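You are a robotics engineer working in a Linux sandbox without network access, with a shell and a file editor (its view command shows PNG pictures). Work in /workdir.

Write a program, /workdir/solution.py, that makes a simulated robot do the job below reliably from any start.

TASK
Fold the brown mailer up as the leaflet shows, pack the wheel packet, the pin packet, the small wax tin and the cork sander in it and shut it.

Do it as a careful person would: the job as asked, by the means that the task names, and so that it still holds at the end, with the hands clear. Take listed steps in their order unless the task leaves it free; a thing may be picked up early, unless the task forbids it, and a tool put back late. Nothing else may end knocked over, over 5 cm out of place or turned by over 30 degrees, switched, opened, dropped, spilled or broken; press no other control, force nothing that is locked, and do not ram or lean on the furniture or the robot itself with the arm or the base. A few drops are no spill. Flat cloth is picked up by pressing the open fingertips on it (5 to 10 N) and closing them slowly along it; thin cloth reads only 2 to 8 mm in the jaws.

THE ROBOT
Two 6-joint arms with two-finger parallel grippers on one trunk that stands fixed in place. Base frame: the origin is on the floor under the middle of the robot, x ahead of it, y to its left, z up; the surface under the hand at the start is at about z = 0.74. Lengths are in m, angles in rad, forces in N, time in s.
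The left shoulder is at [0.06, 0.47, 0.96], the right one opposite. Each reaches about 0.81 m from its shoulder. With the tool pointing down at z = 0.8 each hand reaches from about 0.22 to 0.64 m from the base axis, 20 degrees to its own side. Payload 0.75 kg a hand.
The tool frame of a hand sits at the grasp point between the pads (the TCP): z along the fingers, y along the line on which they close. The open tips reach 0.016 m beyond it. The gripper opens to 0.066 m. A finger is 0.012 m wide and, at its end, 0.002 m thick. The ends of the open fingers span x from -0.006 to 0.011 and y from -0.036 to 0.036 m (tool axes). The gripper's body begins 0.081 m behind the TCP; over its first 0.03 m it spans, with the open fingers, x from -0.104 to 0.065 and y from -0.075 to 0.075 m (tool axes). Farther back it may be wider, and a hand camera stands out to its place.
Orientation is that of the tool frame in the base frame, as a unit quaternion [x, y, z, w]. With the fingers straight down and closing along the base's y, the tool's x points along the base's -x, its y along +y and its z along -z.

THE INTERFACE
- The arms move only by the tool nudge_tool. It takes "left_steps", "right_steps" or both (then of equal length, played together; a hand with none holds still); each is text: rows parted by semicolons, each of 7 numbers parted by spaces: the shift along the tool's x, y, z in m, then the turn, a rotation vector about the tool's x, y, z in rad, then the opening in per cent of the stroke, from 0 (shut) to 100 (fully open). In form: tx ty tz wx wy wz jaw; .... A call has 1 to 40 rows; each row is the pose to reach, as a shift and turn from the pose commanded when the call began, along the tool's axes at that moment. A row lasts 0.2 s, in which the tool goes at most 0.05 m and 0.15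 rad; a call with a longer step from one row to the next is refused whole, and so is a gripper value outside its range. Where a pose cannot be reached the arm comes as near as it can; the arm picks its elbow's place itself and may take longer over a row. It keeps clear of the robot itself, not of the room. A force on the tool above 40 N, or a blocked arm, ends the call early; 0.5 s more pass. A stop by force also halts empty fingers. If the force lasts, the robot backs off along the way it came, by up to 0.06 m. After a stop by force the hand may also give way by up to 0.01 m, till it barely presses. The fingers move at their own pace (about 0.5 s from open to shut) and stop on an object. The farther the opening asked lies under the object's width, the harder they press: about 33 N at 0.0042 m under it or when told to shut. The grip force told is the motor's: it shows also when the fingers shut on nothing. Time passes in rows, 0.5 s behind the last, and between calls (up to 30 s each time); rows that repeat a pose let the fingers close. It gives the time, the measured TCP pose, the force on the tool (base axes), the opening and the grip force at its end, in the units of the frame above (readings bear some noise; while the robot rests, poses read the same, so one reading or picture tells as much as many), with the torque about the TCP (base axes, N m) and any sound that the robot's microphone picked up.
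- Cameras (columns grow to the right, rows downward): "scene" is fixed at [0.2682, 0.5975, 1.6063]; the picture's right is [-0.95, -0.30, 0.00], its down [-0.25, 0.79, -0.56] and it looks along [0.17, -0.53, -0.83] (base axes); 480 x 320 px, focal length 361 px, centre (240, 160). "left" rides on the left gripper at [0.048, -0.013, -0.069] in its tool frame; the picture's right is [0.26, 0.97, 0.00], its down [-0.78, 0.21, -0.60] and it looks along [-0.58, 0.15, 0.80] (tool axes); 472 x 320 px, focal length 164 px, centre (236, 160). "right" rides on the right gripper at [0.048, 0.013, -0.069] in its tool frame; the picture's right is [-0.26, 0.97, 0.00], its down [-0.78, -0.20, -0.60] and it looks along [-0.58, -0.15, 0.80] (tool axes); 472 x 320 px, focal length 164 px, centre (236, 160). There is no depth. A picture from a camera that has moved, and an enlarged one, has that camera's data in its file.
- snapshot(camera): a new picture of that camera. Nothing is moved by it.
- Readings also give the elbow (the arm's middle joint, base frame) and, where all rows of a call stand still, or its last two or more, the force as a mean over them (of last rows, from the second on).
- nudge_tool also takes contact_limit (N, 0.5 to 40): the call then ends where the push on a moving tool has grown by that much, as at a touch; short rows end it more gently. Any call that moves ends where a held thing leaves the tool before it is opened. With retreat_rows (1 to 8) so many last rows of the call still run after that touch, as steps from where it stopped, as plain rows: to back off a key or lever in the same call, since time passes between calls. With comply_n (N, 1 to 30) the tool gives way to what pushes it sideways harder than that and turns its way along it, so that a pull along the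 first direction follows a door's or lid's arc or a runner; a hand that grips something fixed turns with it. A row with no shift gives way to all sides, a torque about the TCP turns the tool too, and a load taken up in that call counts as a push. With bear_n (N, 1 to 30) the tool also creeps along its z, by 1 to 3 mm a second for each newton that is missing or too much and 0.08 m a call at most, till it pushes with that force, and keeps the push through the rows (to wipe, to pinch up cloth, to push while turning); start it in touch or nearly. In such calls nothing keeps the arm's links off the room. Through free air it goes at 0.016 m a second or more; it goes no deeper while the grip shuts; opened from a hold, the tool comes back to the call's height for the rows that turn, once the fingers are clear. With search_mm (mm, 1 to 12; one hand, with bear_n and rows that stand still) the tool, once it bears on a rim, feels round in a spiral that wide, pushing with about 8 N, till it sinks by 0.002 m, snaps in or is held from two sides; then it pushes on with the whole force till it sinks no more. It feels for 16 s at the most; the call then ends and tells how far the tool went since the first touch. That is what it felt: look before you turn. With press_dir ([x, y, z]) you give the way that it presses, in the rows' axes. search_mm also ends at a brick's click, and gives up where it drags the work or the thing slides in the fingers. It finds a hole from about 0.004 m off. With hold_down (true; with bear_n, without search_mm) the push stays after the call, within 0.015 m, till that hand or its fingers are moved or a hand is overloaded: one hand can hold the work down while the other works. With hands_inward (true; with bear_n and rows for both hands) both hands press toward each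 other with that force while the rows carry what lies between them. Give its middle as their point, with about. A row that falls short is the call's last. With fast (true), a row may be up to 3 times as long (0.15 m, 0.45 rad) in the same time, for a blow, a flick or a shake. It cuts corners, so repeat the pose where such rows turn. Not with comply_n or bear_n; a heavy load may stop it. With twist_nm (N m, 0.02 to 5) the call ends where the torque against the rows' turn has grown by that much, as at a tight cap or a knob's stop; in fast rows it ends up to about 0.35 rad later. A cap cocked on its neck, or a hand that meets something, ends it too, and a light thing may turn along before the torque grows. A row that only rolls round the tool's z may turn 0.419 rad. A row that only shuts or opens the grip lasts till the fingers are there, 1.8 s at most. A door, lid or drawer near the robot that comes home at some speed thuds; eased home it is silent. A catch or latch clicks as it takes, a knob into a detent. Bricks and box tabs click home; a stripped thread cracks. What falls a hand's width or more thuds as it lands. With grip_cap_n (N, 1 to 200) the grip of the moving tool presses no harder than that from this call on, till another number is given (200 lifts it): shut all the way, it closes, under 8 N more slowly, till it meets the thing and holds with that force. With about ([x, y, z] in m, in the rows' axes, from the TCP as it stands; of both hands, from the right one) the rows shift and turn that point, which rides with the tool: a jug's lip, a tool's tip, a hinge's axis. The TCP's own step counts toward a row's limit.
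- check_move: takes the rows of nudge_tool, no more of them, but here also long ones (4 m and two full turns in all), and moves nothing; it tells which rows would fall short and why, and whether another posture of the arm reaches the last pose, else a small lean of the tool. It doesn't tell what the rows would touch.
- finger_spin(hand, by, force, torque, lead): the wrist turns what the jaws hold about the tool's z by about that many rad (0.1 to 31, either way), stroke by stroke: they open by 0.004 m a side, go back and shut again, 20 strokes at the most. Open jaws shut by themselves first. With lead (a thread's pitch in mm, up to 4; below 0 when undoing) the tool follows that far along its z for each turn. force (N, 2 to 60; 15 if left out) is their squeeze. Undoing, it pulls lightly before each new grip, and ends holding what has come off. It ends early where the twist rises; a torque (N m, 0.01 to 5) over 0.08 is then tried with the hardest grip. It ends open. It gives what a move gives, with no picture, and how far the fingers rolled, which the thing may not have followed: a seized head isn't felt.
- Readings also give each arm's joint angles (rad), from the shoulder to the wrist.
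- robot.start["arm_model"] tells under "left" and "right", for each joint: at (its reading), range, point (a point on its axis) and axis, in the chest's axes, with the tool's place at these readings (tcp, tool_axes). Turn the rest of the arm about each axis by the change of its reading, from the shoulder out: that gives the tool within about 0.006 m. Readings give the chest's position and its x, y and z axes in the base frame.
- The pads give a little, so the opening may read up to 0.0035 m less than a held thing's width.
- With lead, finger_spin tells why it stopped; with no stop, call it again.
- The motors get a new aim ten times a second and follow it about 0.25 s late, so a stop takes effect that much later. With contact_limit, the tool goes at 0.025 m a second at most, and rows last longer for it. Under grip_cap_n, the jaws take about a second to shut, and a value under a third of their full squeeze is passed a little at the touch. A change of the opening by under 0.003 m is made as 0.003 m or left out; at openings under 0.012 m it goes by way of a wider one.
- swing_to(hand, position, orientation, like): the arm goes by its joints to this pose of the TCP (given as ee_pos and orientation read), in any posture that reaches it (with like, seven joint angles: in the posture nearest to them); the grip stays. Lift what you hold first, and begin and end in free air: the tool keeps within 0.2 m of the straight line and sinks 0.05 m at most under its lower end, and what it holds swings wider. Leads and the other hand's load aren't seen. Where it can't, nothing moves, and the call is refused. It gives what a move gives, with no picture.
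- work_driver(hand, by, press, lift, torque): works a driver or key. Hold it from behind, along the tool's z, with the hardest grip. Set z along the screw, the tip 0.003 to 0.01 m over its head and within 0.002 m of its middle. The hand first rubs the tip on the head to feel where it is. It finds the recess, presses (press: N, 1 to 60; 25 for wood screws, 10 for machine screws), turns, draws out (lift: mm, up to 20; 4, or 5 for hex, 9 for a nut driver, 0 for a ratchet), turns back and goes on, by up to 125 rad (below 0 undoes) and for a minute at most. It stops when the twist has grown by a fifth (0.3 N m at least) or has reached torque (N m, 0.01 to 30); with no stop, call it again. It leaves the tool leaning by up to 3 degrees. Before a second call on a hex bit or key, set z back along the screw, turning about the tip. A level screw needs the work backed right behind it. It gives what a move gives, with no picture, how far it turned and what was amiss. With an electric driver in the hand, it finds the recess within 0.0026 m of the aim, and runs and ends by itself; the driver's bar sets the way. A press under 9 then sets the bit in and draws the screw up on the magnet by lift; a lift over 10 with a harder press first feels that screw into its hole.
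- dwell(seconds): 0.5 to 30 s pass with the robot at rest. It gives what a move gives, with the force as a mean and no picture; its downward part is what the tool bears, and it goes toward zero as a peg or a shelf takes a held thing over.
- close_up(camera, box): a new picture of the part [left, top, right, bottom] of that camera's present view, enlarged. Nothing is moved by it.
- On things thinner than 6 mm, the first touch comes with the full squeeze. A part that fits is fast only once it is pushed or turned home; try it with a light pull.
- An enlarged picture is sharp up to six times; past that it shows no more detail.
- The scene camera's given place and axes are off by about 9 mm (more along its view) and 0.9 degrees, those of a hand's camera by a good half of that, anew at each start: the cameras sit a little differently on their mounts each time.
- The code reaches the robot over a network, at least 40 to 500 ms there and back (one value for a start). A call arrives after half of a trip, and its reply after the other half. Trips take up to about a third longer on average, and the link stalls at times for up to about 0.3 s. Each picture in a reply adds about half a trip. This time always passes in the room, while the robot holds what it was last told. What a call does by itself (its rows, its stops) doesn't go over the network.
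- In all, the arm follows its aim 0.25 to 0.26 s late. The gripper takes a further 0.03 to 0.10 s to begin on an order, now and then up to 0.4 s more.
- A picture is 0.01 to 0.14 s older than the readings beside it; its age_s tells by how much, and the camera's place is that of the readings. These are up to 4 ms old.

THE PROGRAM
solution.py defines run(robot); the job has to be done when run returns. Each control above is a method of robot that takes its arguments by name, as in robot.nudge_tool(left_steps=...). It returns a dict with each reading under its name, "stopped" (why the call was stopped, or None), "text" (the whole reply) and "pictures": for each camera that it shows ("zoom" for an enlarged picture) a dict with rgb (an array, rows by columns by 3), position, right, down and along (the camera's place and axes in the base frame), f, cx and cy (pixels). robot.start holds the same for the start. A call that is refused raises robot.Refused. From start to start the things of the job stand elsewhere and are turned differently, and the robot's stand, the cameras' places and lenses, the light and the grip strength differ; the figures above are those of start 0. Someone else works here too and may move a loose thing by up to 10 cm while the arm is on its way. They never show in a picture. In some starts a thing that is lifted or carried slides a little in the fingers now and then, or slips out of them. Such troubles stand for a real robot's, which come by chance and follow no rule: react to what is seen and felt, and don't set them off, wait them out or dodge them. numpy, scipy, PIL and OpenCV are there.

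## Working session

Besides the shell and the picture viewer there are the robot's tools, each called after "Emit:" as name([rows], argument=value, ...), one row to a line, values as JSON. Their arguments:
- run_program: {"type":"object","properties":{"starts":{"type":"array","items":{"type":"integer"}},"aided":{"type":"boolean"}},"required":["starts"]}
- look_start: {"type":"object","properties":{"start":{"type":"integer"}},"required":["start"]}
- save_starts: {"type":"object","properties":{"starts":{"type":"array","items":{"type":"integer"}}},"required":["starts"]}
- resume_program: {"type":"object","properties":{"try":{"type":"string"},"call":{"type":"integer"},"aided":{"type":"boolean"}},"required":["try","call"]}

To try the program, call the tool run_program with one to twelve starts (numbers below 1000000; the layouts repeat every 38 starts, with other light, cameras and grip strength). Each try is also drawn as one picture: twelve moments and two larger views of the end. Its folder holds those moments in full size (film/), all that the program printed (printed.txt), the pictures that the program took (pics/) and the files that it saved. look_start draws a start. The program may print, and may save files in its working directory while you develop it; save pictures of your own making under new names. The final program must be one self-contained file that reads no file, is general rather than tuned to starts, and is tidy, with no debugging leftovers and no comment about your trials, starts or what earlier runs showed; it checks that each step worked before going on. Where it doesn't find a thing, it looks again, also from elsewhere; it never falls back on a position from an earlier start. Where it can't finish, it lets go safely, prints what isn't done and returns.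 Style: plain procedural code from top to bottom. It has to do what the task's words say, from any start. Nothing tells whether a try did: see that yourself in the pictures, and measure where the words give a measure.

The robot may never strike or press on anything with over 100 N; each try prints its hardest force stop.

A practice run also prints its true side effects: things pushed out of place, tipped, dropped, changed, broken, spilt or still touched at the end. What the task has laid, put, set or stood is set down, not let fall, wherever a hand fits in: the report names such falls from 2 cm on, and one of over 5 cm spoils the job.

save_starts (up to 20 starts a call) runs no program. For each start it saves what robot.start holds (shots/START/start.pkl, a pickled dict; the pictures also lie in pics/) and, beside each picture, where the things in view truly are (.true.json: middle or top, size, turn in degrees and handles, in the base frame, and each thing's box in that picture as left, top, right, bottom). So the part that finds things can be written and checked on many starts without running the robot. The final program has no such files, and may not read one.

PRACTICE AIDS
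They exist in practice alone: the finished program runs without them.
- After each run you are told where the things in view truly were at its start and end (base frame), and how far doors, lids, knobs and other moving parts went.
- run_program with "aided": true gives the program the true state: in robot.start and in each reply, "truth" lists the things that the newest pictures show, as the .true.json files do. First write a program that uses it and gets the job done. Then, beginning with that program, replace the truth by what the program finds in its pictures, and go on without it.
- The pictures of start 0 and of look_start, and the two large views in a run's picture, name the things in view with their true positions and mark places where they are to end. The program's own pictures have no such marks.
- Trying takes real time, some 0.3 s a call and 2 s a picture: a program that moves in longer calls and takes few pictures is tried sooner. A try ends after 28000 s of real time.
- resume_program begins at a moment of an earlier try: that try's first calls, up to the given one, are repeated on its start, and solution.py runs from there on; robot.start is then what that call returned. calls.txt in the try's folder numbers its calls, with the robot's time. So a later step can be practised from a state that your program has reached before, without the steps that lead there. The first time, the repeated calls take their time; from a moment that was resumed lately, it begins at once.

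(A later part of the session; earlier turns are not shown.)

View /tmp/v.png

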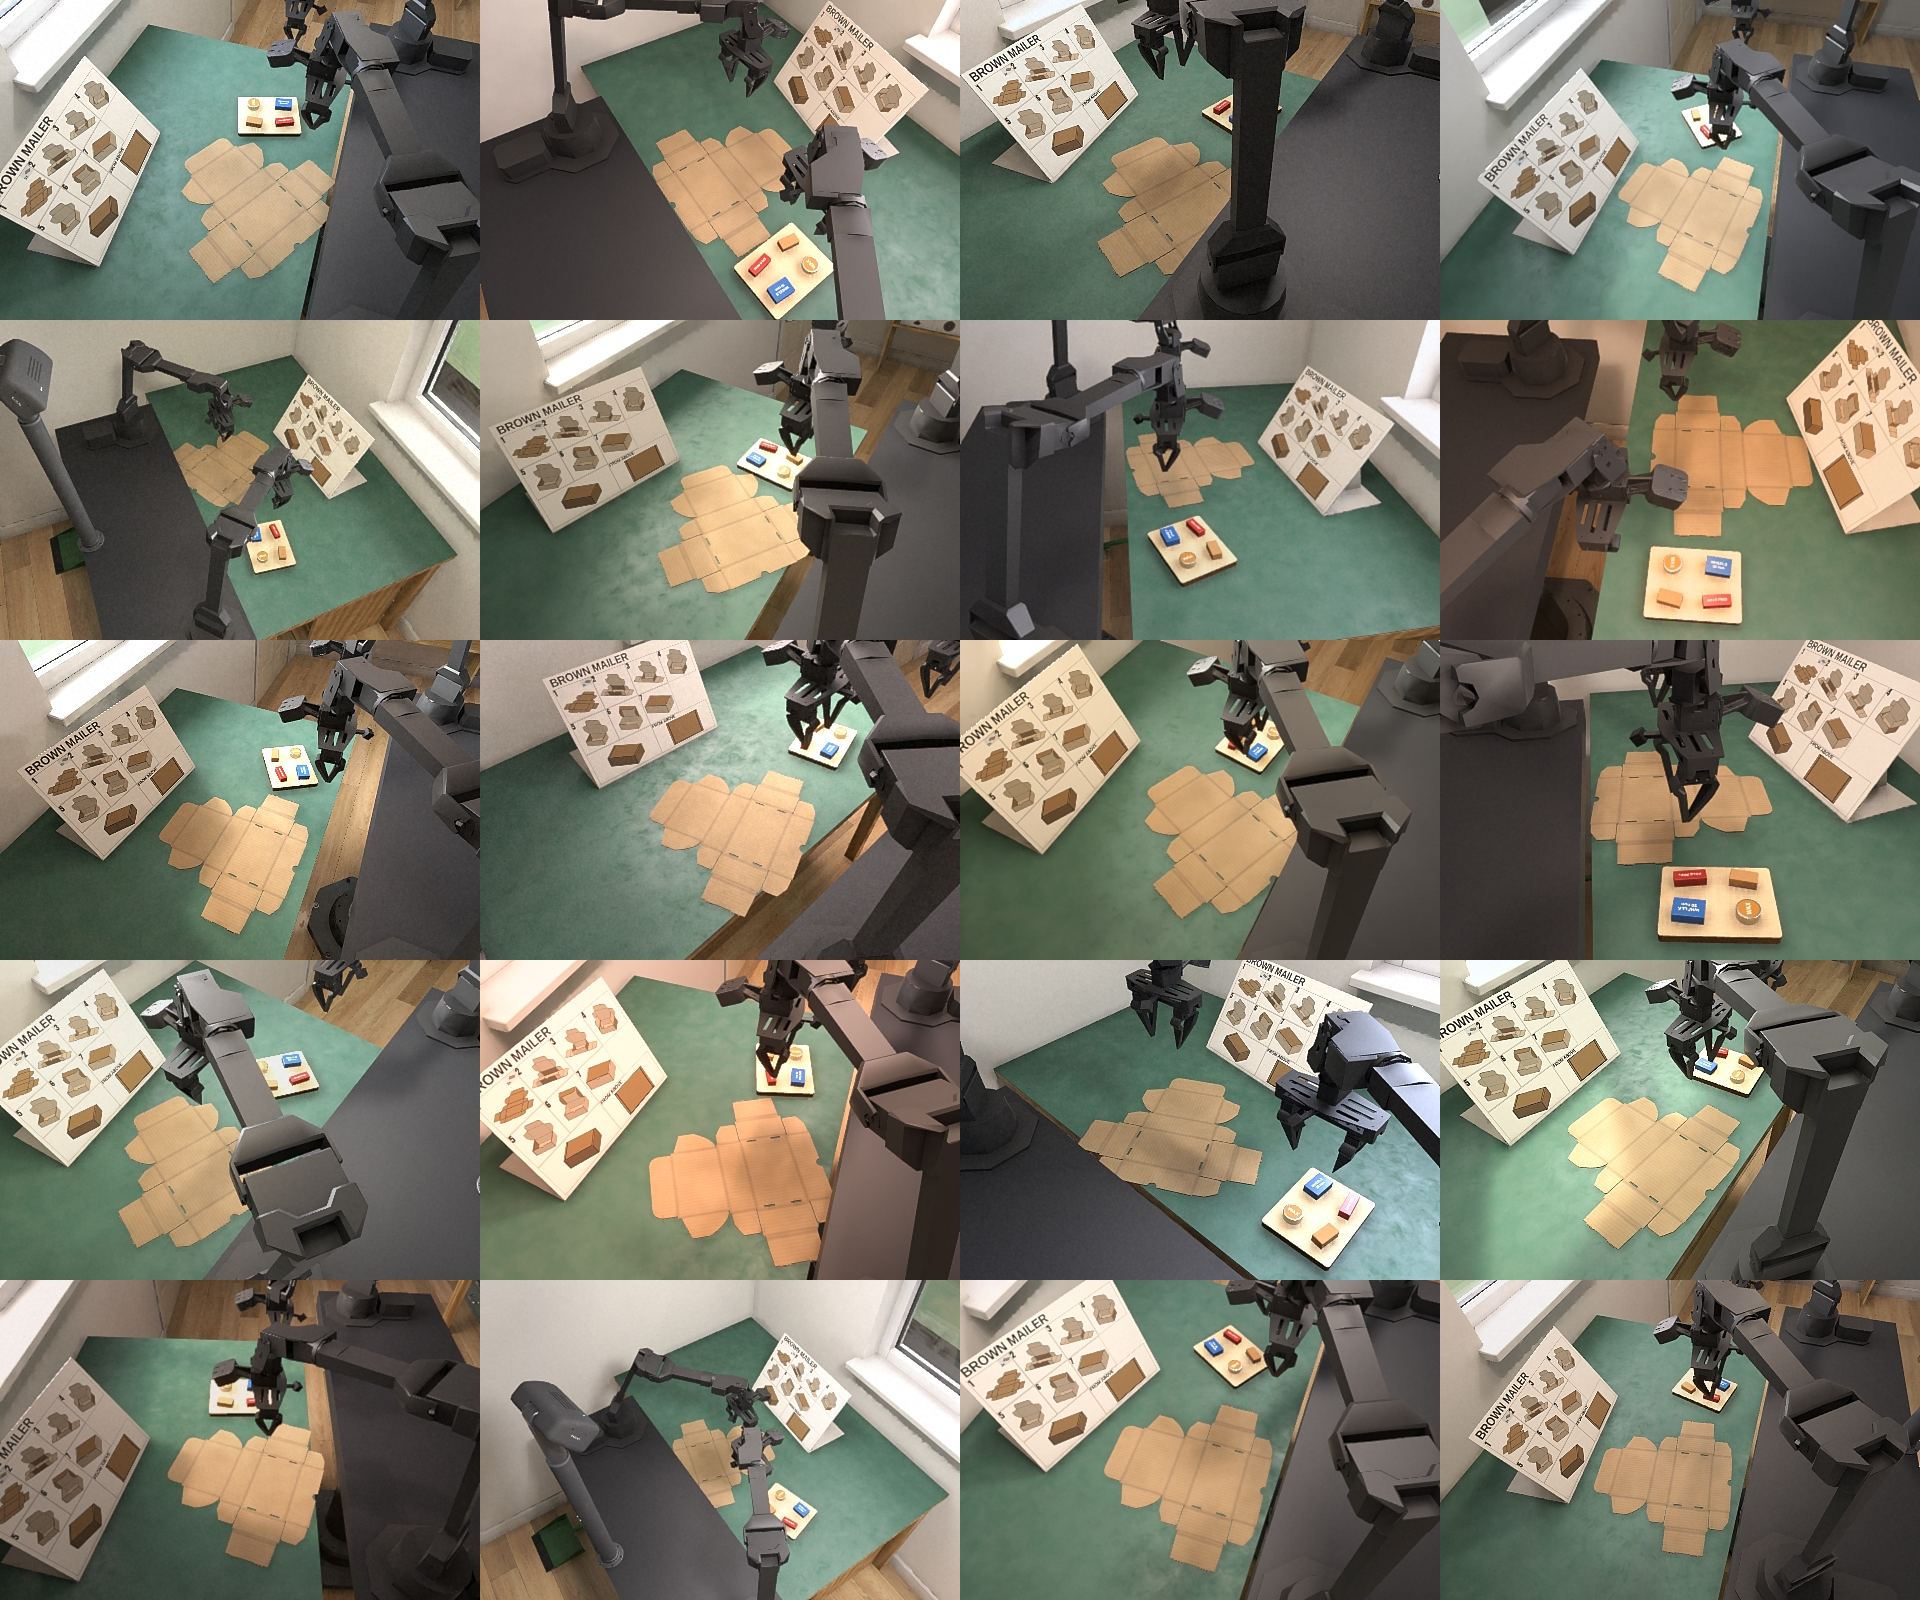

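View /tmp/v2.png

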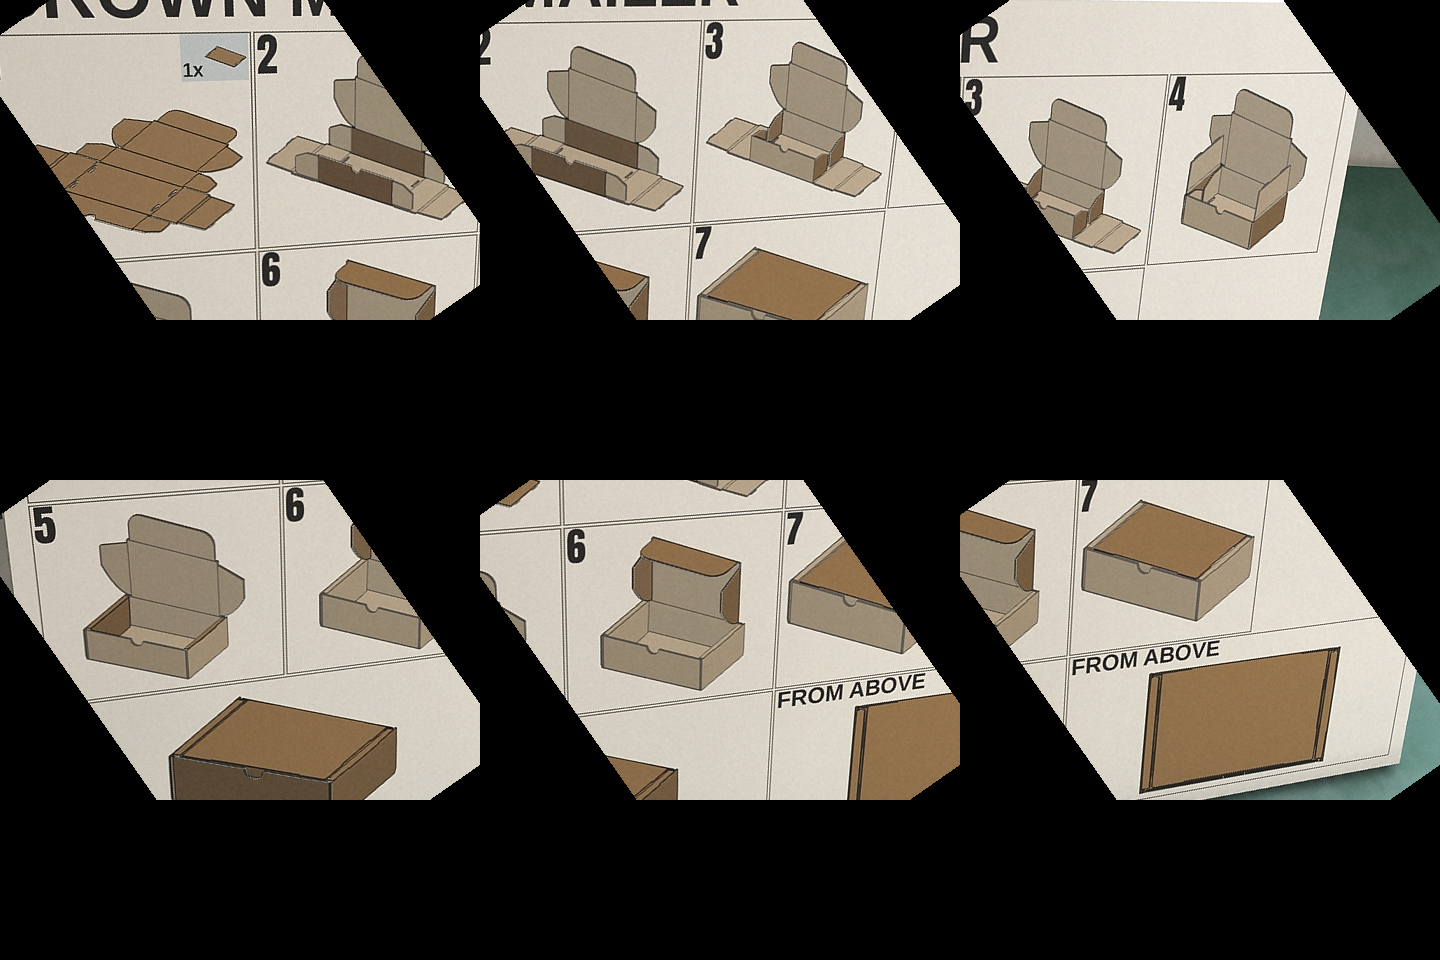

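```bash
cd /workdir; pip list 2>/dev/null | head -30; cat > /tmp/a.py <<'E'
import json,pickle,numpy as np,collections
acc=collections.defaultdict(list)
for s in range(38):
    th={}
    for c in ['scene','left','right']:
        for t in json.load(open(f'shots/{s}/pics/000_{c}.true.json'))['things']: th[t['name']]=t
    m=th['brown mailer']
    c=np.array(m['centre'])
    d=np.array(th['brown mailer right inner wall']['centre'])-c; y=np.radians(m['yaw'])
    R=np.array([[np.cos(y),np.sin(y),0],[-np.sin(y),np.cos(y),0],[0,0,1]])
    for n,t in th.items():
        if 'brown' in n:
            for k in ['centre','pivot','top']:
                if k in t: acc[n,k].append(R@(np.array(t[k])-c))
            if 'handles' in t: acc[n,'h'].append(R@(np.array(t['handles'][0])-c))
        else: acc[n,'size'].append(t['size'])
for k,v in acc.items(): print(k,len(v),np.round(np.mean(v,0)*1000,1),np.round(np.std(v,0)*1000,1))
E
python3 /tmp/a.py; cat runs/003_start0/printed.txt | tail -5
```

```text
{'zoom': {'position': array([0.2682, 0.5975, 1.6063]), 'right': array([-0.9524, -0.3048,  0.    ]), 'down': array([-0.2523,  0.7884, -0.5611]), 'along': array([ 0.171 , -0.5344, -0.8278]), 'f': 1923.3, 'cx': 880.0, 'cy': 213.3, 'age_s': 0.041, 'rgb': (320, 480, 3)}}
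{'zoom': {'position': array([0.2682, 0.5975, 1.6063]), 'right': array([-0.9524, -0.3048,  0.    ]), 'down': array([-0.2523,  0.7884, -0.5611]), 'along': array([ 0.171 , -0.5344, -0.8278]), 'f': 721.2, 'cx': 210.0, 'cy': 60.0, 'age_s': 0.03, 'rgb': (320, 480, 3)}}
{'zoom': {'position': array([0.2682, 0.5975, 1.6063]), 'right': array([-0.9524, -0.3048,  0.    ]), 'down': array([-0.2523,  0.7884, -0.5611]), 'along': array([ 0.171 , -0.5344, -0.8278]), 'f': 2163.7, 'cx': 60.0, 'cy': 421.0, 'age_s': 0.039, 'rgb': (320, 480, 3)}}
6.00 times; it has an f, cx and cy of its own
['Refused', '__class__', '__delattr__', '__dict__', '__dir__', '__doc__', '__eq__', '__firstlineno__', '__format__', '__ge__', '__getattr__', '__getattribute__', '__getstate__', '__gt__', '__hash__', '__init__', '__init_subclass__', '__le__', '__lt__', '__module__', '__ne__', '__new__', '__reduce__', '__reduce_ex__', '__repr__', '__setattr__', '__sizeof__', '__static_attributes__', '__str__', '__subclasshook__', '__weakref__', '_answer', '_n', 'start']Traceback (most recent call last):
  File "/tmp/a.py", line 9, in <module>
    d=np.array(th['brown mailer right inner wall']['centre'])-c; y=np.radians(m['yaw'])
               ~~^^^^^^^^^^^^^^^^^^^^^^^^^^^^^^^^^
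KeyError: 'brown mailer right inner wall'
```

View /workdir/runs/003_start0/film.png

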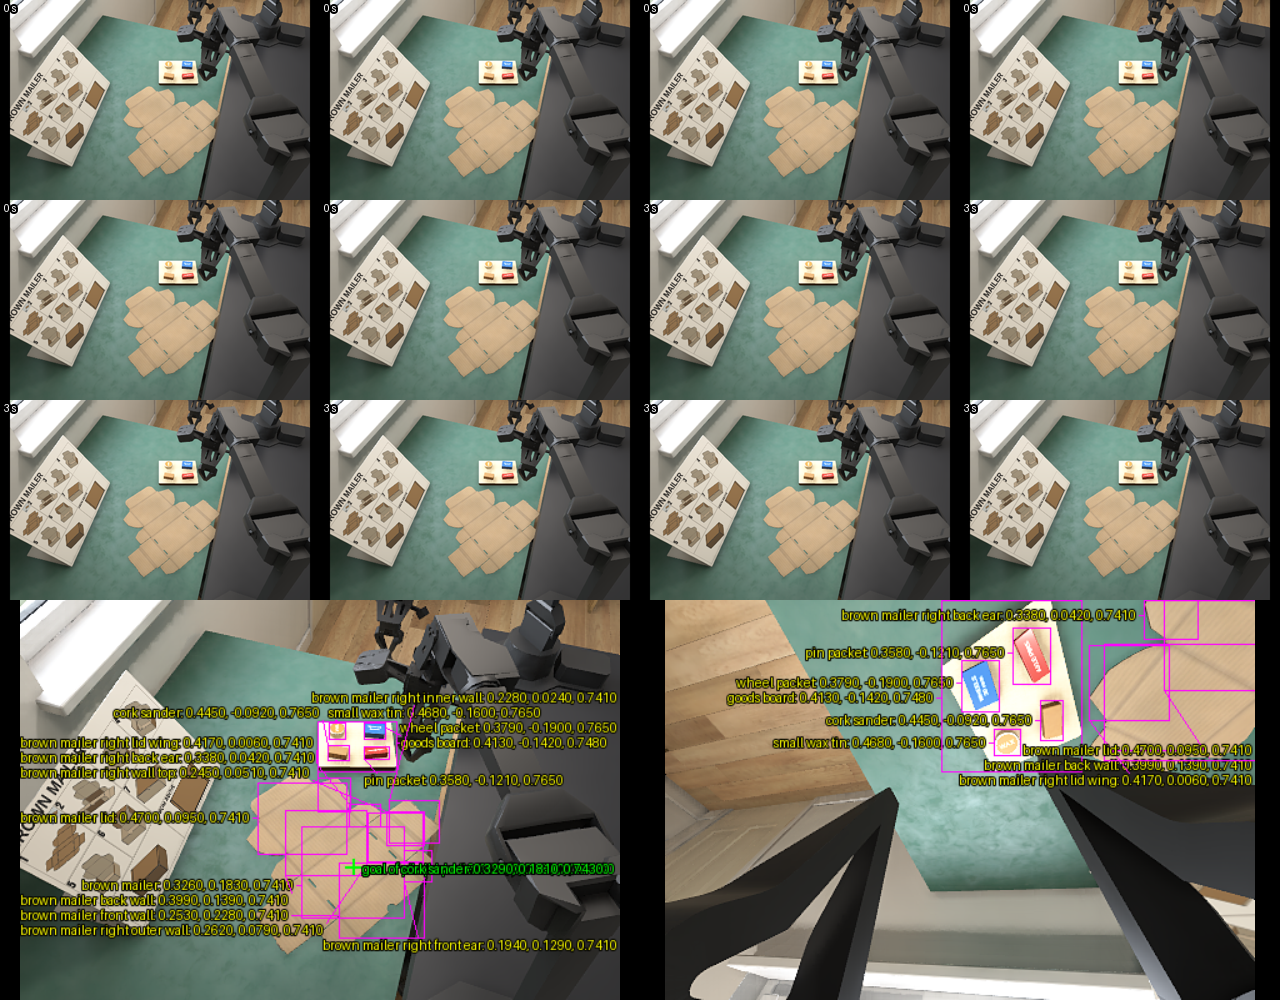

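```bash
cd /workdir; python3 -c "
import importlib.metadata as m
print([ (d.metadata['Name'],d.version) for d in m.distributions()])"; which gcc g++ cc; sed -i "s/d=np.array(th\['brown mailer right inner wall'\]\['centre'\])-c; //" /tmp/a.py; python3 /tmp/a.py
```

```text
[('opencv-python-headless', '4.12.0.88'), ('PyOpenGL', '3.1.10'), ('scipy', '1.16.1'), ('pillow', '12.3.0'), ('fsspec', '2024.12.0'), ('numpy', '2.3.5'), ('absl-py', '2.2.2'), ('glfw', '2.10.0'), ('mujoco', '3.10.0'), ('etils', '1.12.0'), ('typing_extensions', '4.15.0'), ('importlib_resources', '6.4.4'), ('zipp', '3.21.0')]
('brown mailer', 'centre') 38 [0. 0. 0.] [0. 0. 0.]
('wheel packet', 'size') 38 [52. 36. 18.] [0. 0. 0.]
('brown mailer inside', 'top') 38 [0.1 4.  2. ] [0.4 0.4 0. ]
('pin packet', 'size') 38 [56. 22. 18.] [0. 0. 0.]
('small wax tin', 'size') 38 [40. 40. 17.] [0. 0. 0.]
('cork sander', 'size') 38 [48. 26. 18.] [0. 0. 0.]
('goods board', 'size') 33 [150. 190.  16.] [0. 0. 0.]
('brown mailer right outer wall', 'centre') 37 [122.6   0.    0. ] [0.5 0.7 0. ]
('brown mailer right outer wall', 'pivot') 37 [93.3  0.1  0. ] [0.5 0.7 0. ]
('brown mailer right wall top', 'centre') 37 [154.9   0.2   0. ] [0.4 0.9 0. ]
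('brown mailer right wall top', 'pivot') 37 [151.3   0.2   0. ] [0.4 0.9 0. ]
('brown mailer right inner wall', 'centre') 30 [186.7   0.2   0. ] [0.4 1.  0. ]
('brown mailer right inner wall', 'pivot') 30 [1.58e+02 1.00e-01 0.00e+00] [0.4 0.9 0. ]
('brown mailer right inner wall', 'h') 30 [2.075e+02 2.000e-01 0.000e+00] [0.4 1.3 0. ]
('brown mailer right back ear', 'centre') 32 [114.8  84.3   0. ] [0.7 0.7 0. ]
('brown mailer right back ear', 'pivot') 32 [89.9 86.3  0. ] [0.6 0.6 0. ]
('brown mailer right back ear', 'h') 32 [134.3  80.4   0. ] [0.5 0.8 0. ]
('brown mailer right front ear', 'centre') 31 [114.8 -84.1   0. ] [0.6 0.7 0. ]
('brown mailer right front ear', 'pivot') 31 [ 89.8 -86.2   0. ] [0.6 0.6 0. ]
('brown mailer right front ear', 'h') 31 [134.3 -80.2   0. ] [0.6 0.8 0. ]
('brown mailer back wall', 'centre') 38 [-0.1 85.7  0. ] [0.7 0.4 0. ]
('brown mailer back wall', 'pivot') 38 [-0.  56.5  0. ] [0.6 0.4 0. ]
('brown mailer front wall', 'centre') 33 [  0.  -85.1   0. ] [0.7 0.4 0. ]
('brown mailer front wall', 'pivot') 33 [  0.1 -56.5   0. ] [0.4 0.4 0. ]
('brown mailer right lid wing', 'centre') 19 [103.2 170.6   0. ] [1.1 0.6 0. ]
('brown mailer right lid wing', 'pivot') 19 [ 81.9 167.9   0. ] [1.1 0.6 0. ]
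('brown mailer right lid wing', 'h') 19 [122.9 182.2   0. ] [1.  0.7 0. ]
('brown mailer lid', 'centre') 16 [-1.000e-01  1.696e+02  0.000e+00] [1.  0.4 0. ]
('brown mailer lid', 'pivot') 16 [-1.000e-01  1.144e+02  0.000e+00] [0.8 0.4 0. ]
('brown mailer left lid wing', 'centre') 4 [-103.4  170.3    0. ] [0.8 0.4 0. ]
('brown mailer left lid wing', 'pivot') 4 [-81.8 167.9   0. ] [0.7 0.3 0. ]
('brown mailer left lid wing', 'h') 4 [-122.9  182.3    0. ] [0.9 0.2 0. ]
('brown mailer left back ear', 'centre') 13 [-114.9   84.2    0. ] [0.5 0.5 0. ]
('brown mailer left back ear', 'pivot') 13 [-89.9  86.4   0. ] [0.5 0.5 0. ]
('brown mailer left back ear', 'h') 13 [-134.4   80.4    0. ] [0.6 0.7 0. ]
('brown mailer tuck flap', 'centre') 5 [  0.5 249.8   0. ] [1.5 0.5 0. ]
('brown mailer tuck flap', 'pivot') 5 [2.000e-01 2.243e+02 0.000e+00] [1.2 0.3 0. ]
('brown mailer tuck flap', 'h') 5 [  0.4 267.4   0. ] [1.3 0.4 0. ]
('brown mailer left outer wall', 'centre') 26 [-122.5   -0.     0. ] [0.4 0.7 0. ]
('brown mailer left outer wall', 'pivot') 26 [-93.3  -0.1   0. ] [0.3 0.5 0. ]
('brown mailer left wall top', 'centre') 9 [-1.548e+02 -1.000e-01  0.000e+00] [0.3 0.8 0. ]
('brown mailer left wall top', 'pivot') 9 [-1.512e+02 -1.000e-01  0.000e+00] [0.3 1.  0. ]
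('brown mailer left front ear', 'centre') 16 [-114.8  -84.2    0. ] [0.6 0.8 0. ]
('brown mailer left front ear', 'pivot') 16 [-89.8 -86.2   0. ] [0.7 0.7 0. ]
('brown mailer left front ear', 'h') 16 [-134.4  -80.2    0. ] [0.6 0.8 0. ]
('brown mailer left inner wall', 'centre') 1 [-187.    -0.2    0. ] [0. 0. 0.]
('brown mailer left inner wall', 'pivot') 1 [-158.4    0.4    0. ] [0. 0. 0.]
('brown mailer left inner wall', 'h') 1 [-207.6   -0.6    0. ] [0. 0. 0.]which: no gcc in (/usr/local/sbin:/usr/local/bin:/usr/sbin:/usr/bin:/sbin:/bin)
which: no g++ in (/usr/local/sbin:/usr/local/bin:/usr/sbin:/usr/bin:/sbin:/bin)
which: no cc in (/usr/local/sbin:/usr/local/bin:/usr/sbin:/usr/bin:/sbin:/bin)
```

```bash
mkdir -p /workdir/dev; cd /workdir; cat > solution.py <<'E'
import numpy as np, time, json
from scipy.spatial.transform import Rotation as Rot
def show(r):
    print({k:v for k,v in r.items() if k not in('pictures','text','truth','arm_model')}); print(r['text']); print(list(r['pictures'].keys())); print('truth', [t['name'] for t in r.get('truth',[])] if isinstance(r.get('truth'),list) else r.get('truth'))
def run(robot):
    print(robot.start.get('truth'))
    r=robot.nudge_tool(left_steps='0 0 0.04 0 0 0 100; 0 0 0.08 0 0 0 100;0 0 0.08 0 0 0 100')
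    show(r)
    r=robot.dwell(seconds=1); show(r)
    r=robot.snapshot(camera='left'); show(r)
    r=robot.check_move(left_steps='0 0 0.04 0 0 0 100; 0 0 0.2 0 0.5 0 100;0 0.9 0.08 0 0 0 100'); show(r)
    r=robot.nudge_tool(left_steps='0 0 0.04 0 0 0 0; 0 0 0.08 0 0 0 0;0 0 0.12 0 0 0 0;0 0 0.16 0 0 0 0;0 0 0.19 0 0 0 0')
    show(r)
    r=robot.nudge_tool(left_steps='0 0 0.03 0 0 0 0; 0 0 0.06 0 0 0 0',contact_limit=4)
    show(r)
    r=robot.nudge_tool(left_steps='0 0 0.0 0 0 0 0; 0 0 0.0 0 0 0 0',bear_n=8,hold_down=True)
    show(r)
    r=robot.nudge_tool(right_steps='0 0 0.0 0 0 0 0; 0 0 0.0 0 0 0 0')
    show(r)
E
```

```text
(no output)
```

Emit:
run_program(starts=[1], aided=true)

```text
start 1: the program ran to its end; ended at 10 s after 8 calls; force stops 1, the hardest at 42 N; side effects: post box lid is still touched; picture: runs/004_start1/film.png
truly, at the start (base frame, m): brown mailer middle [0.31, 0.214, 0.741], turned -89.0 degrees; wheel packet middle [0.297, -0.122, 0.765], turned 180.0 degrees; brown mailer inside top [0.314, 0.214, 0.743], turned -89.0 degrees; pin packet middle [0.291, -0.051, 0.765], turned -167.0 degrees; small wax tin middle [0.39, -0.113, 0.765], turned 96.0 degrees; cork sander middle [0.383, -0.041, 0.765], turned 174.0 degrees; brown mailer left lid wing middle [0.478, 0.321, 0.741], turned to 0.0 degrees (shut 90.0, open 0.0); brown mailer lid middle [0.48, 0.217, 0.741], turned to -0.0 degrees (shut 90.0, open 0.0); brown mailer back wall middle [0.396, 0.216, 0.741], turned to -0.0 degrees (shut 90.0, open 0.0); brown mailer left back ear middle [0.392, 0.33, 0.741], turned to 0.0 degrees (shut 90.0, open 0.0); goods board middle [0.341, -0.084, 0.748], turned 96.0 degrees; brown mailer tuck flap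 middle [0.56, 0.219, 0.741], turned to -0.0 degrees (shut 90.0, open 0.0); brown mailer left outer wall middle [0.308, 0.336, 0.741], turned to -0.0 degrees (shut 90.0, open 0.0); brown mailer right inner wall middle [0.314, 0.027, 0.741], turned to 0.0 degrees (shut 90.0, open 0.0); brown mailer right lid wing middle [0.483, 0.114, 0.741], turned to 0.0 degrees (shut 90.0, open 0.0); brown mailer left wall top middle [0.307, 0.368, 0.741], turned to 0.0 degrees (shut 90.0, open 0.0)
truly, at the end (base frame, m): brown mailer middle [0.317, 0.21, 0.742], turned -89.0 degrees; wheel packet middle [0.297, -0.123, 0.765], turned 180.0 degrees; brown mailer inside top [0.321, 0.21, 0.743], turned -89.0 degrees; pin packet middle [0.291, -0.051, 0.765], turned -167.0 degrees; small wax tin middle [0.39, -0.113, 0.765], turned 96.0 degrees; cork sander middle [0.383, -0.041, 0.765], turned 174.0 degrees; brown mailer left lid wing middle [0.485, 0.316, 0.742], turned to 1.3 degrees (shut 90.0, open 0.0); brown mailer lid middle [0.486, 0.213, 0.741], turned to 0.2 degrees (shut 90.0, open 0.0); brown mailer back wall middle [0.402, 0.211, 0.742], turned to -0.2 degrees (shut 90.0, open 0.0); brown mailer left back ear middle [0.399, 0.326, 0.742], turned to 1.1 degrees (shut 90.0, open 0.0); brown mailer tuck flap middle [0.566, 0.214, 0.742], turned to 0.3 degrees (shut 90.0, open 0.0); brown mailer left outer wall middle [0.315, 0.332, 0.742], turned to 0.1 degrees (shut 90.0, open 0.0); brown mailer right lid wing middle [0.489, 0.109, 0.742], turned to 0.3 degrees (shut 90.0, open 0.0); brown mailer left wall top middle [0.314, 0.365, 0.742], turned to 0.0 degrees (shut 90.0, open 0.0); brown mailer right back ear middle [0.403, 0.096, 0.742], turned to 0.1 degrees (shut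 90.0, open 0.0); brown mailer left inner wall middle [0.314, 0.396, 0.742], turned to -0.0 degrees (shut 90.0, open 0.0)
truly, parts that move: brown mailer left lid wing turns from 90 (shut) to 0 (open) degrees: 0 at the start, 0 to 1.3 on the way, 1.3 at the end; brown mailer lid turns from 90 (shut) to 0 (open) degrees: -0 at the start, -0 to 0.2 on the way, 0.2 at the end; brown mailer back wall turns from 90 (shut) to 0 (open) degrees: -0 at the start, -0.3 to -0 on the way, -0.2 at the end; brown mailer left back ear turns from 90 (shut) to 0 (open) degrees: 0 at the start, 0 to 1.1 on the way, 1.1 at the end; brown mailer tuck flap turns from 90 (shut) to 0 (open) degrees: -0 at the start, -0 to 0.3 on the way, 0.3 at the end; brown mailer left outer wall turns from 90 (shut) to 0 (open) degrees: -0 at the start, -0 to 0.1 on the way, 0.1 at the end; brown mailer right inner wall turns from 90 (shut) to 0 (open) degrees: 0 at the start, 0 to 0 on the way, 0 at the end; brown mailer right lid wing turns from 90 (shut) to 0 (open) degrees: 0 at the start, 0 to 0.3 on the way, 0.3 at the end
ter wall', 'brown mailer right lid wing', 'brown mailer left wall top', 'brown mailer right back ear', 'brown mailer left inner wall']
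{'stopped': None, 't': 10.0, 'left_ee_pos': [0.456, 0.2665, 0.7585], 'left_orientation': [0.001, 1.0, -0.009, 0.018], 'left_ft_force': [-6.5, 2.9, 10.4], 'left_mean force': [-5.88, 2.94, 10.08], 'left_still pressing with': 8, 'left_wrist_torque': [0.06, 0.27, -0.01], 'left_finger_gap': 0.0003, 'left_finger_force': 0.8, 'left_joint angles': [0.475, 0.625, 0.0, 1.726, -0.002, 0.752, 0.475], 'left_elbow': [0.2589, 0.3681, 1.1691], 'right_ee_pos': [0.3431, -0.0873, 1.0179], 'right_orientation': [0.0, 1.0, -0.004, -0.004], 'right_ft_force': [2.6, 3.4, 2.2], 'right_mean force': [2.4, 3.08, 2.01], 'right_wrist_torque': [-0.16, 0.08, 0.0], 'right_finger_gap': 0.0, 'right_finger_force': 25.5, 'right_joint angles': [0.934, 0.428, 0.0, 1.114, 0.002, 1.613, 0.932], 'right_elbow': [0.1661, -0.3272, 1.2082], "right joints allow a turn about the tool's z of": [2.094, -3.84], 'chest position': [-0.0003, 0.0, 0.96], 'chest axes': [[1.0, 0.0, 0.0002], [0.0, 1.0, 0.0], [-0.0002, 0.0, 1.0]], 'stops so far': '1, the hardest at 42 N'}
t: 10.0
left_ee_pos: [0.456, 0.2665, 0.7585]
left_orientation: [0.001, 1.0, -0.009, 0.018]
left_ft_force: [-6.5, 2.9, 10.4]
left_mean force: [-5.88, 2.94, 10.08]
left_still pressing with: 8
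left_wrist_torque: [0.06, 0.27, -0.01]
left_finger_gap: 0.0003
left_finger_force: 0.8
left_joint angles: [0.475, 0.625, 0.0, 1.726, -0.002, 0.752, 0.475]
left_elbow: [0.2589, 0.3681, 1.1691]
right_ee_pos: [0.3431, -0.0873, 1.0179]
right_orientation: [0.0, 1.0, -0.004, -0.004]
right_ft_force: [2.6, 3.4, 2.2]
right_mean force: [2.4, 3.08, 2.01]
right_wrist_torque: [-0.16, 0.08, 0.0]
right_finger_gap: 0.0
right_finger_force: 25.5
right_joint angles: [0.934, 0.428, 0.0, 1.114, 0.002, 1.613, 0.932]
right_elbow: [0.1661, -0.3272, 1.2082]
right joints allow a turn about the tool's z of: [2.094, -3.84]
chest position: [-0.0003, 0.0, 0.96]
chest axes: [[1.0, 0.0, 0.0002], [0.0, 1.0, 0.0], [-0.0002, 0.0, 1.0]]
stops so far: 1, the hardest at 42 N
[]
truth ['brown mailer', 'wheel packet', 'brown mailer inside', 'pin packet', 'small wax tin', 'cork sander', 'brown mailer left lid wing', 'brown mailer lid', 'brown mailer back wall', 'brown mailer left back ear', 'brown mailer tuck flap', 'brown mailer left outer wall', 'brown mailer right lid wing', 'brown mailer left wall top', 'brown mailer right back ear', 'brown mailer left inner wall']
```

```bash
cd /workdir; ls runs; d=$(ls -d runs/* | tail -1); cut -c1-900 $d/printed.txt | grep -v "^{'stopped" | grep -v "^right_\|^chest"; ls $d/pics; cat $d/calls.txt
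```

```text
003_start0
004_start1
[{'name': 'brown mailer', 'centre': [0.31, 0.214, 0.741], 'size': [0.186, 0.113, 0.003], 'yaw': -89.0, 'tilt': 0, 'foot_top_z': [0.74, 0.743]}, {'name': 'wheel packet', 'centre': [0.297, -0.122, 0.765], 'size': [0.052, 0.036, 0.018], 'yaw': 180.0, 'tilt': 0, 'foot_top_z': [0.756, 0.774]}, {'name': 'brown mailer inside', 'top': [0.314, 0.214, 0.743], 'size': [0.142, 0.086], 'yaw': -89.0}, {'name': 'pin packet', 'centre': [0.291, -0.051, 0.765], 'size': [0.056, 0.022, 0.018], 'yaw': -167.0, 'tilt': 0, 'foot_top_z': [0.756, 0.774]}, {'name': 'small wax tin', 'centre': [0.39, -0.113, 0.765], 'size': [0.04, 0.04, 0.017], 'yaw': 96.0, 'tilt': 0, 'foot_top_z': [0.756, 0.773]}, {'name': 'cork sander', 'centre': [0.383, -0.041, 0.765], 'size': [0.048, 0.026, 0.018], 'yaw': 174.0, 'tilt': 0, 'foot_top_z': [0.756, 0.774]}, {'name': 'brown mailer left lid wing', 'centre': [0.478, 0.321, 0.741], 'han
t: 1.3
left_ee_pos: [0.4476, 0.2712, 0.927]
left_orientation: [0.001, 1.0, 0.0, 0.003]
left_ft_force: [0.2, -1.1, 2.1]
left_wrist_torque: [0.13, 0.07, 0.04]
left_finger_gap: 0.066
left_finger_force: 0.1
left_joint angles: [0.475, 0.321, 0.0, 1.585, -0.002, 1.23, 0.473]
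left_elbow: [0.1949, 0.4009, 1.2262]
left joints allow a turn about the tool's z of: [3.491, -2.443]
[]
truth ['brown mailer', 'wheel packet', 'brown mailer inside', 'pin packet', 'small wax tin', 'cork sander', 'brown mailer left lid wing', 'brown mailer lid', 'brown mailer back wall', 'brown mailer left back ear', 'brown mailer tuck flap', 'brown mailer left outer wall', 'brown mailer right lid wing', 'brown mailer left wall top', 'brown mailer right back ear', 'brown mailer left inner wall']
t: 3.1
left_ee_pos: [0.4467, 0.2718, 0.9258]
left_orientation: [0.001, 1.0, 0.001, 0.002]
left_ft_force: [1.7, -1.4, 2.3]
left_mean force: [1.0, -0.6, 2.29]
left_wrist_torque: [0.1, 0.11, 0.0]
left_finger_gap: 0.066
left_finger_force: 0.1
left_joint angles: [0.475, 0.323, 0.0, 1.588, -0.002, 1.229, 0.473]
left_elbow: [0.1949, 0.4009, 1.2262]
[]
truth ['brown mailer', 'wheel packet', 'brown mailer inside', 'pin packet', 'small wax tin', 'cork sander', 'brown mailer left lid wing', 'brown mailer lid', 'brown mailer back wall', 'brown mailer left back ear', 'brown mailer tuck flap', 'brown mailer left outer wall', 'brown mailer right lid wing', 'brown mailer left wall top', 'brown mailer right back ear', 'brown mailer left inner wall']
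taken
['left']
truth ['brown mailer', 'wheel packet', 'brown mailer inside', 'pin packet', 'small wax tin', 'cork sander', 'brown mailer left lid wing', 'brown mailer lid', 'brown mailer back wall', 'brown mailer left back ear', 'brown mailer tuck flap', 'brown mailer left outer wall', 'brown mailer right lid wing', 'brown mailer left wall top', 'brown mailer right back ear', 'brown mailer left inner wall']
left hand would fall short: row 3 (row 3: joint 2 at its end (1 is at the shoulder); short by 0.266 m and 0.157 rad; no clear posture reaches the last pose from here)
[]
truth ['brown mailer', 'wheel packet', 'brown mailer inside', 'pin packet', 'small wax tin', 'cork sander', 'brown mailer left lid wing', 'brown mailer lid', 'brown mailer back wall', 'brown mailer left back ear', 'brown mailer tuck flap', 'brown mailer left outer wall', 'brown mailer right lid wing', 'brown mailer left wall top', 'brown mailer right back ear', 'brown mailer left inner wall']
t: 5.7
left_ee_pos: [0.4543, 0.2683, 0.7577]
left_orientation: [0.001, 1.0, -0.005, 0.014]
left_ft_force: [-11.2, 6.2, 35.4]
left_wrist_torque: [0.15, 0.5, -0.07]
left_finger_gap: 0.0
left_finger_force: 24.9
left_joint angles: [0.475, 0.625, 0.0, 1.726, -0.003, 0.761, 0.475]
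left_elbow: [0.259, 0.3681, 1.1678]
left joints allow a turn about the tool's z of: [3.491, -2.443]
[]
truth ['brown mailer', 'wheel packet', 'brown mailer inside', 'pin packet', 'small wax tin', 'cork sander', 'brown mailer left lid wing', 'brown mailer lid', 'brown mailer back wall', 'brown mailer left back ear', 'brown mailer tuck flap', 'brown mailer left outer wall', 'brown mailer right lid wing', 'brown mailer left wall top', 'brown mailer right back ear', 'brown mailer left inner wall']
t: 6.9
left_ee_pos: [0.4547, 0.267, 0.7587]
left_orientation: [0.0, 1.0, -0.007, 0.016]
left_ft_force: [-1.3, 0.2, 0.4]
left_wrist_torque: [-0.05, -0.13, 0.01]
left_finger_gap: 0.0
left_finger_force: 0.0
left_joint angles: [0.475, 0.623, 0.0, 1.726, -0.002, 0.757, 0.475]
left_elbow: [0.2589, 0.3681, 1.1691]
left joints allow a turn about the tool's z of: [3.491, -2.443]
stops so far: 1, the hardest at 42 N
stopped in row 1 (left hand): the force on the tool passed its limit at 42 N (the readings are from after the stop); the commanded pose is now the measured one
[]
truth ['brown mailer', 'wheel packet', 'brown mailer inside', 'pin packet', 'small wax tin', 'cork sander', 'brown mailer left lid wing', 'brown mailer lid', 'brown mailer back wall', 'brown mailer left back ear', 'brown mailer tuck flap', 'brown mailer left outer wall', 'brown mailer right lid wing', 'brown mailer left wall top', 'brown mailer right back ear', 'brown mailer left inner wall']
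t: 8.1
left_ee_pos: [0.4556, 0.2667, 0.7585]
left_orientation: [0.0, 1.0, -0.008, 0.017]
left_ft_force: [-4.3, 2.2, 6.9]
left_mean force: [-2.64, 1.07, 3.21]
left_still pressing with: 8
left_wrist_torque: [0.07, 0.19, 0.01]
left_finger_gap: 0.0
left_finger_force: 0.6
left_joint angles: [0.475, 0.623, 0.0, 1.726, -0.002, 0.754, 0.475]
left_elbow: [0.2589, 0.3681, 1.1691]
left joints allow a turn about the tool's z of: [3.491, -2.443]
stops so far: 1, the hardest at 42 N
[]
truth ['brown mailer', 'wheel packet', 'brown mailer inside', 'pin packet', 'small wax tin', 'cork sander', 'brown mailer left lid wing', 'brown mailer lid', 'brown mailer back wall', 'brown mailer left back ear', 'brown mailer tuck flap', 'brown mailer left outer wall', 'brown mailer right lid wing', 'brown mailer left wall top', 'brown mailer right back ear', 'brown mailer left inner wall']
t: 10.0
left_ee_pos: [0.456, 0.2665, 0.7585]
left_orientation: [0.001, 1.0, -0.009, 0.018]
left_ft_force: [-6.5, 2.9, 10.4]
left_mean force: [-5.88, 2.94, 10.08]
left_still pressing with: 8
left_wrist_torque: [0.06, 0.27, -0.01]
left_finger_gap: 0.0003
left_finger_force: 0.8
left_joint angles: [0.475, 0.625, 0.0, 1.726, -0.002, 0.752, 0.475]
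left_elbow: [0.2589, 0.3681, 1.1691]
right joints allow a turn about the tool's z of: [2.094, -3.84]
stops so far: 1, the hardest at 42 N
[]
truth ['brown mailer', 'wheel packet', 'brown mailer inside', 'pin packet', 'small wax tin', 'cork sander', 'brown mailer left lid wing', 'brown mailer lid', 'brown mailer back wall', 'brown mailer left back ear', 'brown mailer tuck flap', 'brown mailer left outer wall', 'brown mailer right lid wing', 'brown mailer left wall top', 'brown mailer right back ear', 'brown mailer left inner wall']
000_left.json
000_left.png
000_right.json
000_right.png
000_scene.json
000_scene.png
003_left.json
003_left.png
1 1.3 s nudge_tool
2 3.1 s dwell
3 3.4 s snapshot
4 3.9 s check_move
5 5.7 s nudge_tool
6 6.9 s nudge_tool
7 8.1 s nudge_tool
8 10.0 s nudge_tool
```

```bash
cd /workdir
cat > dev/base.py <<'E'
import pickle
import numpy as np
import cv2
from scipy.spatial.transform import Rotation as Rot

np.set_printoptions(precision=4, suppress=True, linewidth=160)
S = {}
LOG = []
TIP = 0.016


def unit(v):
    v = np.asarray(v, float)
    return v / np.linalg.norm(v)


def rotv(v):
    return Rot.from_rotvec(v).as_matrix()


def frame(z, y):
    z = unit(z)
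    y = unit(np.asarray(y, float) - z * np.dot(y, z))
    return np.column_stack([np.cross(y, z), y, z])


def take(r, name='', args=None):
    LOG.append((name, args, r))
    if 'truth' in r:
        for t in r['truth']:
            S['truth'][t['name'].replace('brown mailer ', '')] = t
        S['seen'] = [t['name'].replace('brown mailer ', '') for t in r['truth']]
    for h in ('left', 'right'):
        if h + '_ee_pos' in r:
            a = S[h]
            a['p'] = np.array(r[h + '_ee_pos'])
            a['R'] = Rot.from_quat(r[h + '_orientation']).as_matrix()
            a['f'] = np.array(r.get(h + '_mean force', r[h + '_ft_force']))
            a['gap'] = r[h + '_finger_gap']
            a['q'] = np.array(r[h + '_joint angles'])
    if 't' in r:
        S['t'] = r['t']
    return r


def call(name, **args):
    return take(getattr(S['robot'], name)(**args), name, args)


def begin(robot):
    S.update(robot=robot, left={}, right={}, truth={})
    take(robot.start, 'start')
    for h in ('left', 'right'):
        a = S[h]
        if 'p' not in a:
            call('dwell', seconds=0.5)
        a.update(cp=a['p'].copy(), cR=a['R'].copy(), jaw=100 if a['gap'] > 0.06 else a['gap'] / 0.066 * 100)


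def spread(p, R, jaw, points, step, turn):
    out = []
    for p1, R1, j1 in points:
        w = Rot.from_matrix(R.T @ R1).as_rotvec()
        n = max(1, int(np.ceil(max(np.linalg.norm(p1 - p) / step, np.linalg.norm(w) / turn) - 1e-6)))
        out += [(p + (p1 - p) * k / n, R @ rotv(w * k / n), j1) for k in range(1, n + 1)]
        p, R = p1, R1
    return out


def move(paths, step=0.03, turn=0.12, **opts):
    """paths: hand -> list of (tcp, R, jaw)."""
    rows = {h: spread(S[h]['cp'], S[h]['cR'], S[h]['jaw'], pts, step, turn) for h, pts in paths.items()}
    n = max(len(v) for v in rows.values())
    for h in rows:
        rows[h] += [rows[h][-1]] * (n - len(rows[h]))
    for k in range(0, n, 24):
        args = dict(opts)
        for h, v in rows.items():
            a = S[h]
            args[h + '_steps'] = ';'.join(
                ' '.join('%.5f' % x for x in [*(a['cR'].T @ (p - a['cp'])), *Rot.from_matrix(a['cR'].T @ R).as_rotvec(), j])
                for p, R, j in v[k:k + 24])
        r = call('nudge_tool', **args)
        for h, v in rows.items():
            a = S[h]
            a['cp'], a['cR'], a['jaw'] = v[k:k + 24][-1]
            if r['stopped']:
                a['cp'], a['cR'] = a['p'].copy(), a['R'].copy()
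        if r['stopped']:
            print('  stop:', r['stopped'][:110])
            break
    return r


def tipgo(h, tip, R=None, jaw=None, **opts):
    R = S[h]['cR'] if R is None else R
    return move({h: [(np.asarray(tip) - TIP * R[:, 2], R, S[h]['jaw'] if jaw is None else jaw)]}, **opts)


def tip(h):
    return S[h]['p'] + TIP * S[h]['R'][:, 2]


def snap(c):
    return call('snapshot', camera=c)['pictures'][c]


def zoom(c, box):
    return call('close_up', camera=c, box=[float(b) for b in box])['pictures']['zoom']


def project(pic, P):
    d = np.asarray(P) - pic['position']
    z = d @ pic['along']
    return np.stack([pic['cx'] + pic['f'] * (d @ pic['right']) / z, pic['cy'] + pic['f'] * (d @ pic['down']) / z], -1)


def scenezoom(P, half=60):
    c = project(S['scene'], P)
    c = np.clip(c, [half, half / 1.5], [480 - half, 320 - half / 1.5])
    return zoom('scene', [c[0] - half, c[1] - half / 1.5, c[0] + half, c[1] + half / 1.5])


def box_frame():
    m = S['truth']['brown mailer']
    y = np.radians(m['yaw'])
    return np.array([m['centre'][0], m['centre'][1], 0.74]), rotv([0, 0, y])


def angles():
    return ' '.join('%s=%.0f' % (''.join(w[0] for w in n.split()), S['truth'][n]['now']) for n in sorted(S['seen']) if 'now' in S['truth'][n])


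def save():
    pickle.dump(LOG, open('log.pkl', 'wb'))
E
cat > dev/exp.py <<'E'
def run(robot):
    begin(robot)
    S['scene']=robot.start['pictures']['scene']
    c,B=box_frame()
    try:
        D=frame([0,0,-1],[0,1,0])
        tipgo('right',[0.35,-0.3,1.0],D)
        for h in ['left','right']:
          k=1 if h=='left' else -1
          for (uv,z,tilt,yaw) in [((0,.02),.25,0,0),((0,.02),.15,0,0),((0,.02),.08,0,0),((0,.02),.08,.6,0),((0,0),.08,.6,1),((0,0),.08,.6,-1),((0.1,.1),.06,.9,0),((-0.1,.1),.06,.4,0)]:
            P=c+B@[uv[0],uv[1],z]
            sh=np.array([.06,.47*k,0]); d=P-sh; d[2]=0; d=unit(d)
            t=tilt if h=='left' else max(tilt,.6)
            zz=d*np.sin(t)-np.array([0,0,np.cos(t)])
            R=frame(zz,np.cross([0,0,1],d))@rotv([0,0,yaw])
            tipgo(h,P,R)
            call('dwell',seconds=0.5)
            print(h,(tip(h)-P)*1000,np.degrees(Rot.from_matrix(S[h]['R']@R.T).as_rotvec()),S[h]['f'])
            snap(h)
            if tilt==.6 and yaw!=-1: scenezoom(S[h]['p']-0.04*R[:,2],60)
          for j in (100,50,0):
            tipgo(h,P,R,j); call('dwell',seconds=0.5); snap(h)
          tipgo(h,[0.35,0.3*k,1.0],D,100)
    finally:
        save()
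E
cat > dev/b.sh <<'E'
#!/bin/bash
cd /workdir; cat "${@/#/dev/}" > solution.py; python3 -m py_compile solution.py
E
cat > dev/sheet.py <<'E'
import sys,glob
from PIL import Image,ImageDraw
d=sys.argv[1]
if d=='last': d=sorted(glob.glob('/workdir/runs/*'))[-1]
elif not d.startswith('/'): d=glob.glob('/workdir/runs/%s_*'%d)[0]
pat=sys.argv[2] if len(sys.argv)>2 else '*'
fs=sorted(f for f in glob.glob(d+'/pics/%s.png'%pat) if '/000_' not in f)
if len(sys.argv)>3: fs=eval('fs[%s]'%sys.argv[3])
n=int(sys.argv[4]) if len(sys.argv)>4 else 3
s=float(sys.argv[5]) if len(sys.argv)>5 else 1
w,h=int(480*s),int(320*s)
W=Image.new('RGB',(w*n,h*((len(fs)+n-1)//n)))
for i,f in enumerate(fs):
    im=Image.open(f).convert('RGB'); im=im.resize((int(im.width*s),int(im.height*s)),Image.LANCZOS); ImageDraw.Draw(im).text((2,2),f.split('/')[-1][:-4],fill=(255,255,0))
    W.paste(im,(w*(i%n),h*(i//n)))
W.save('/tmp/v.png'); print(d,len(fs))
E
chmod +x dev/b.sh; dev/b.sh base.py exp.py
```

```text
(no output)
```

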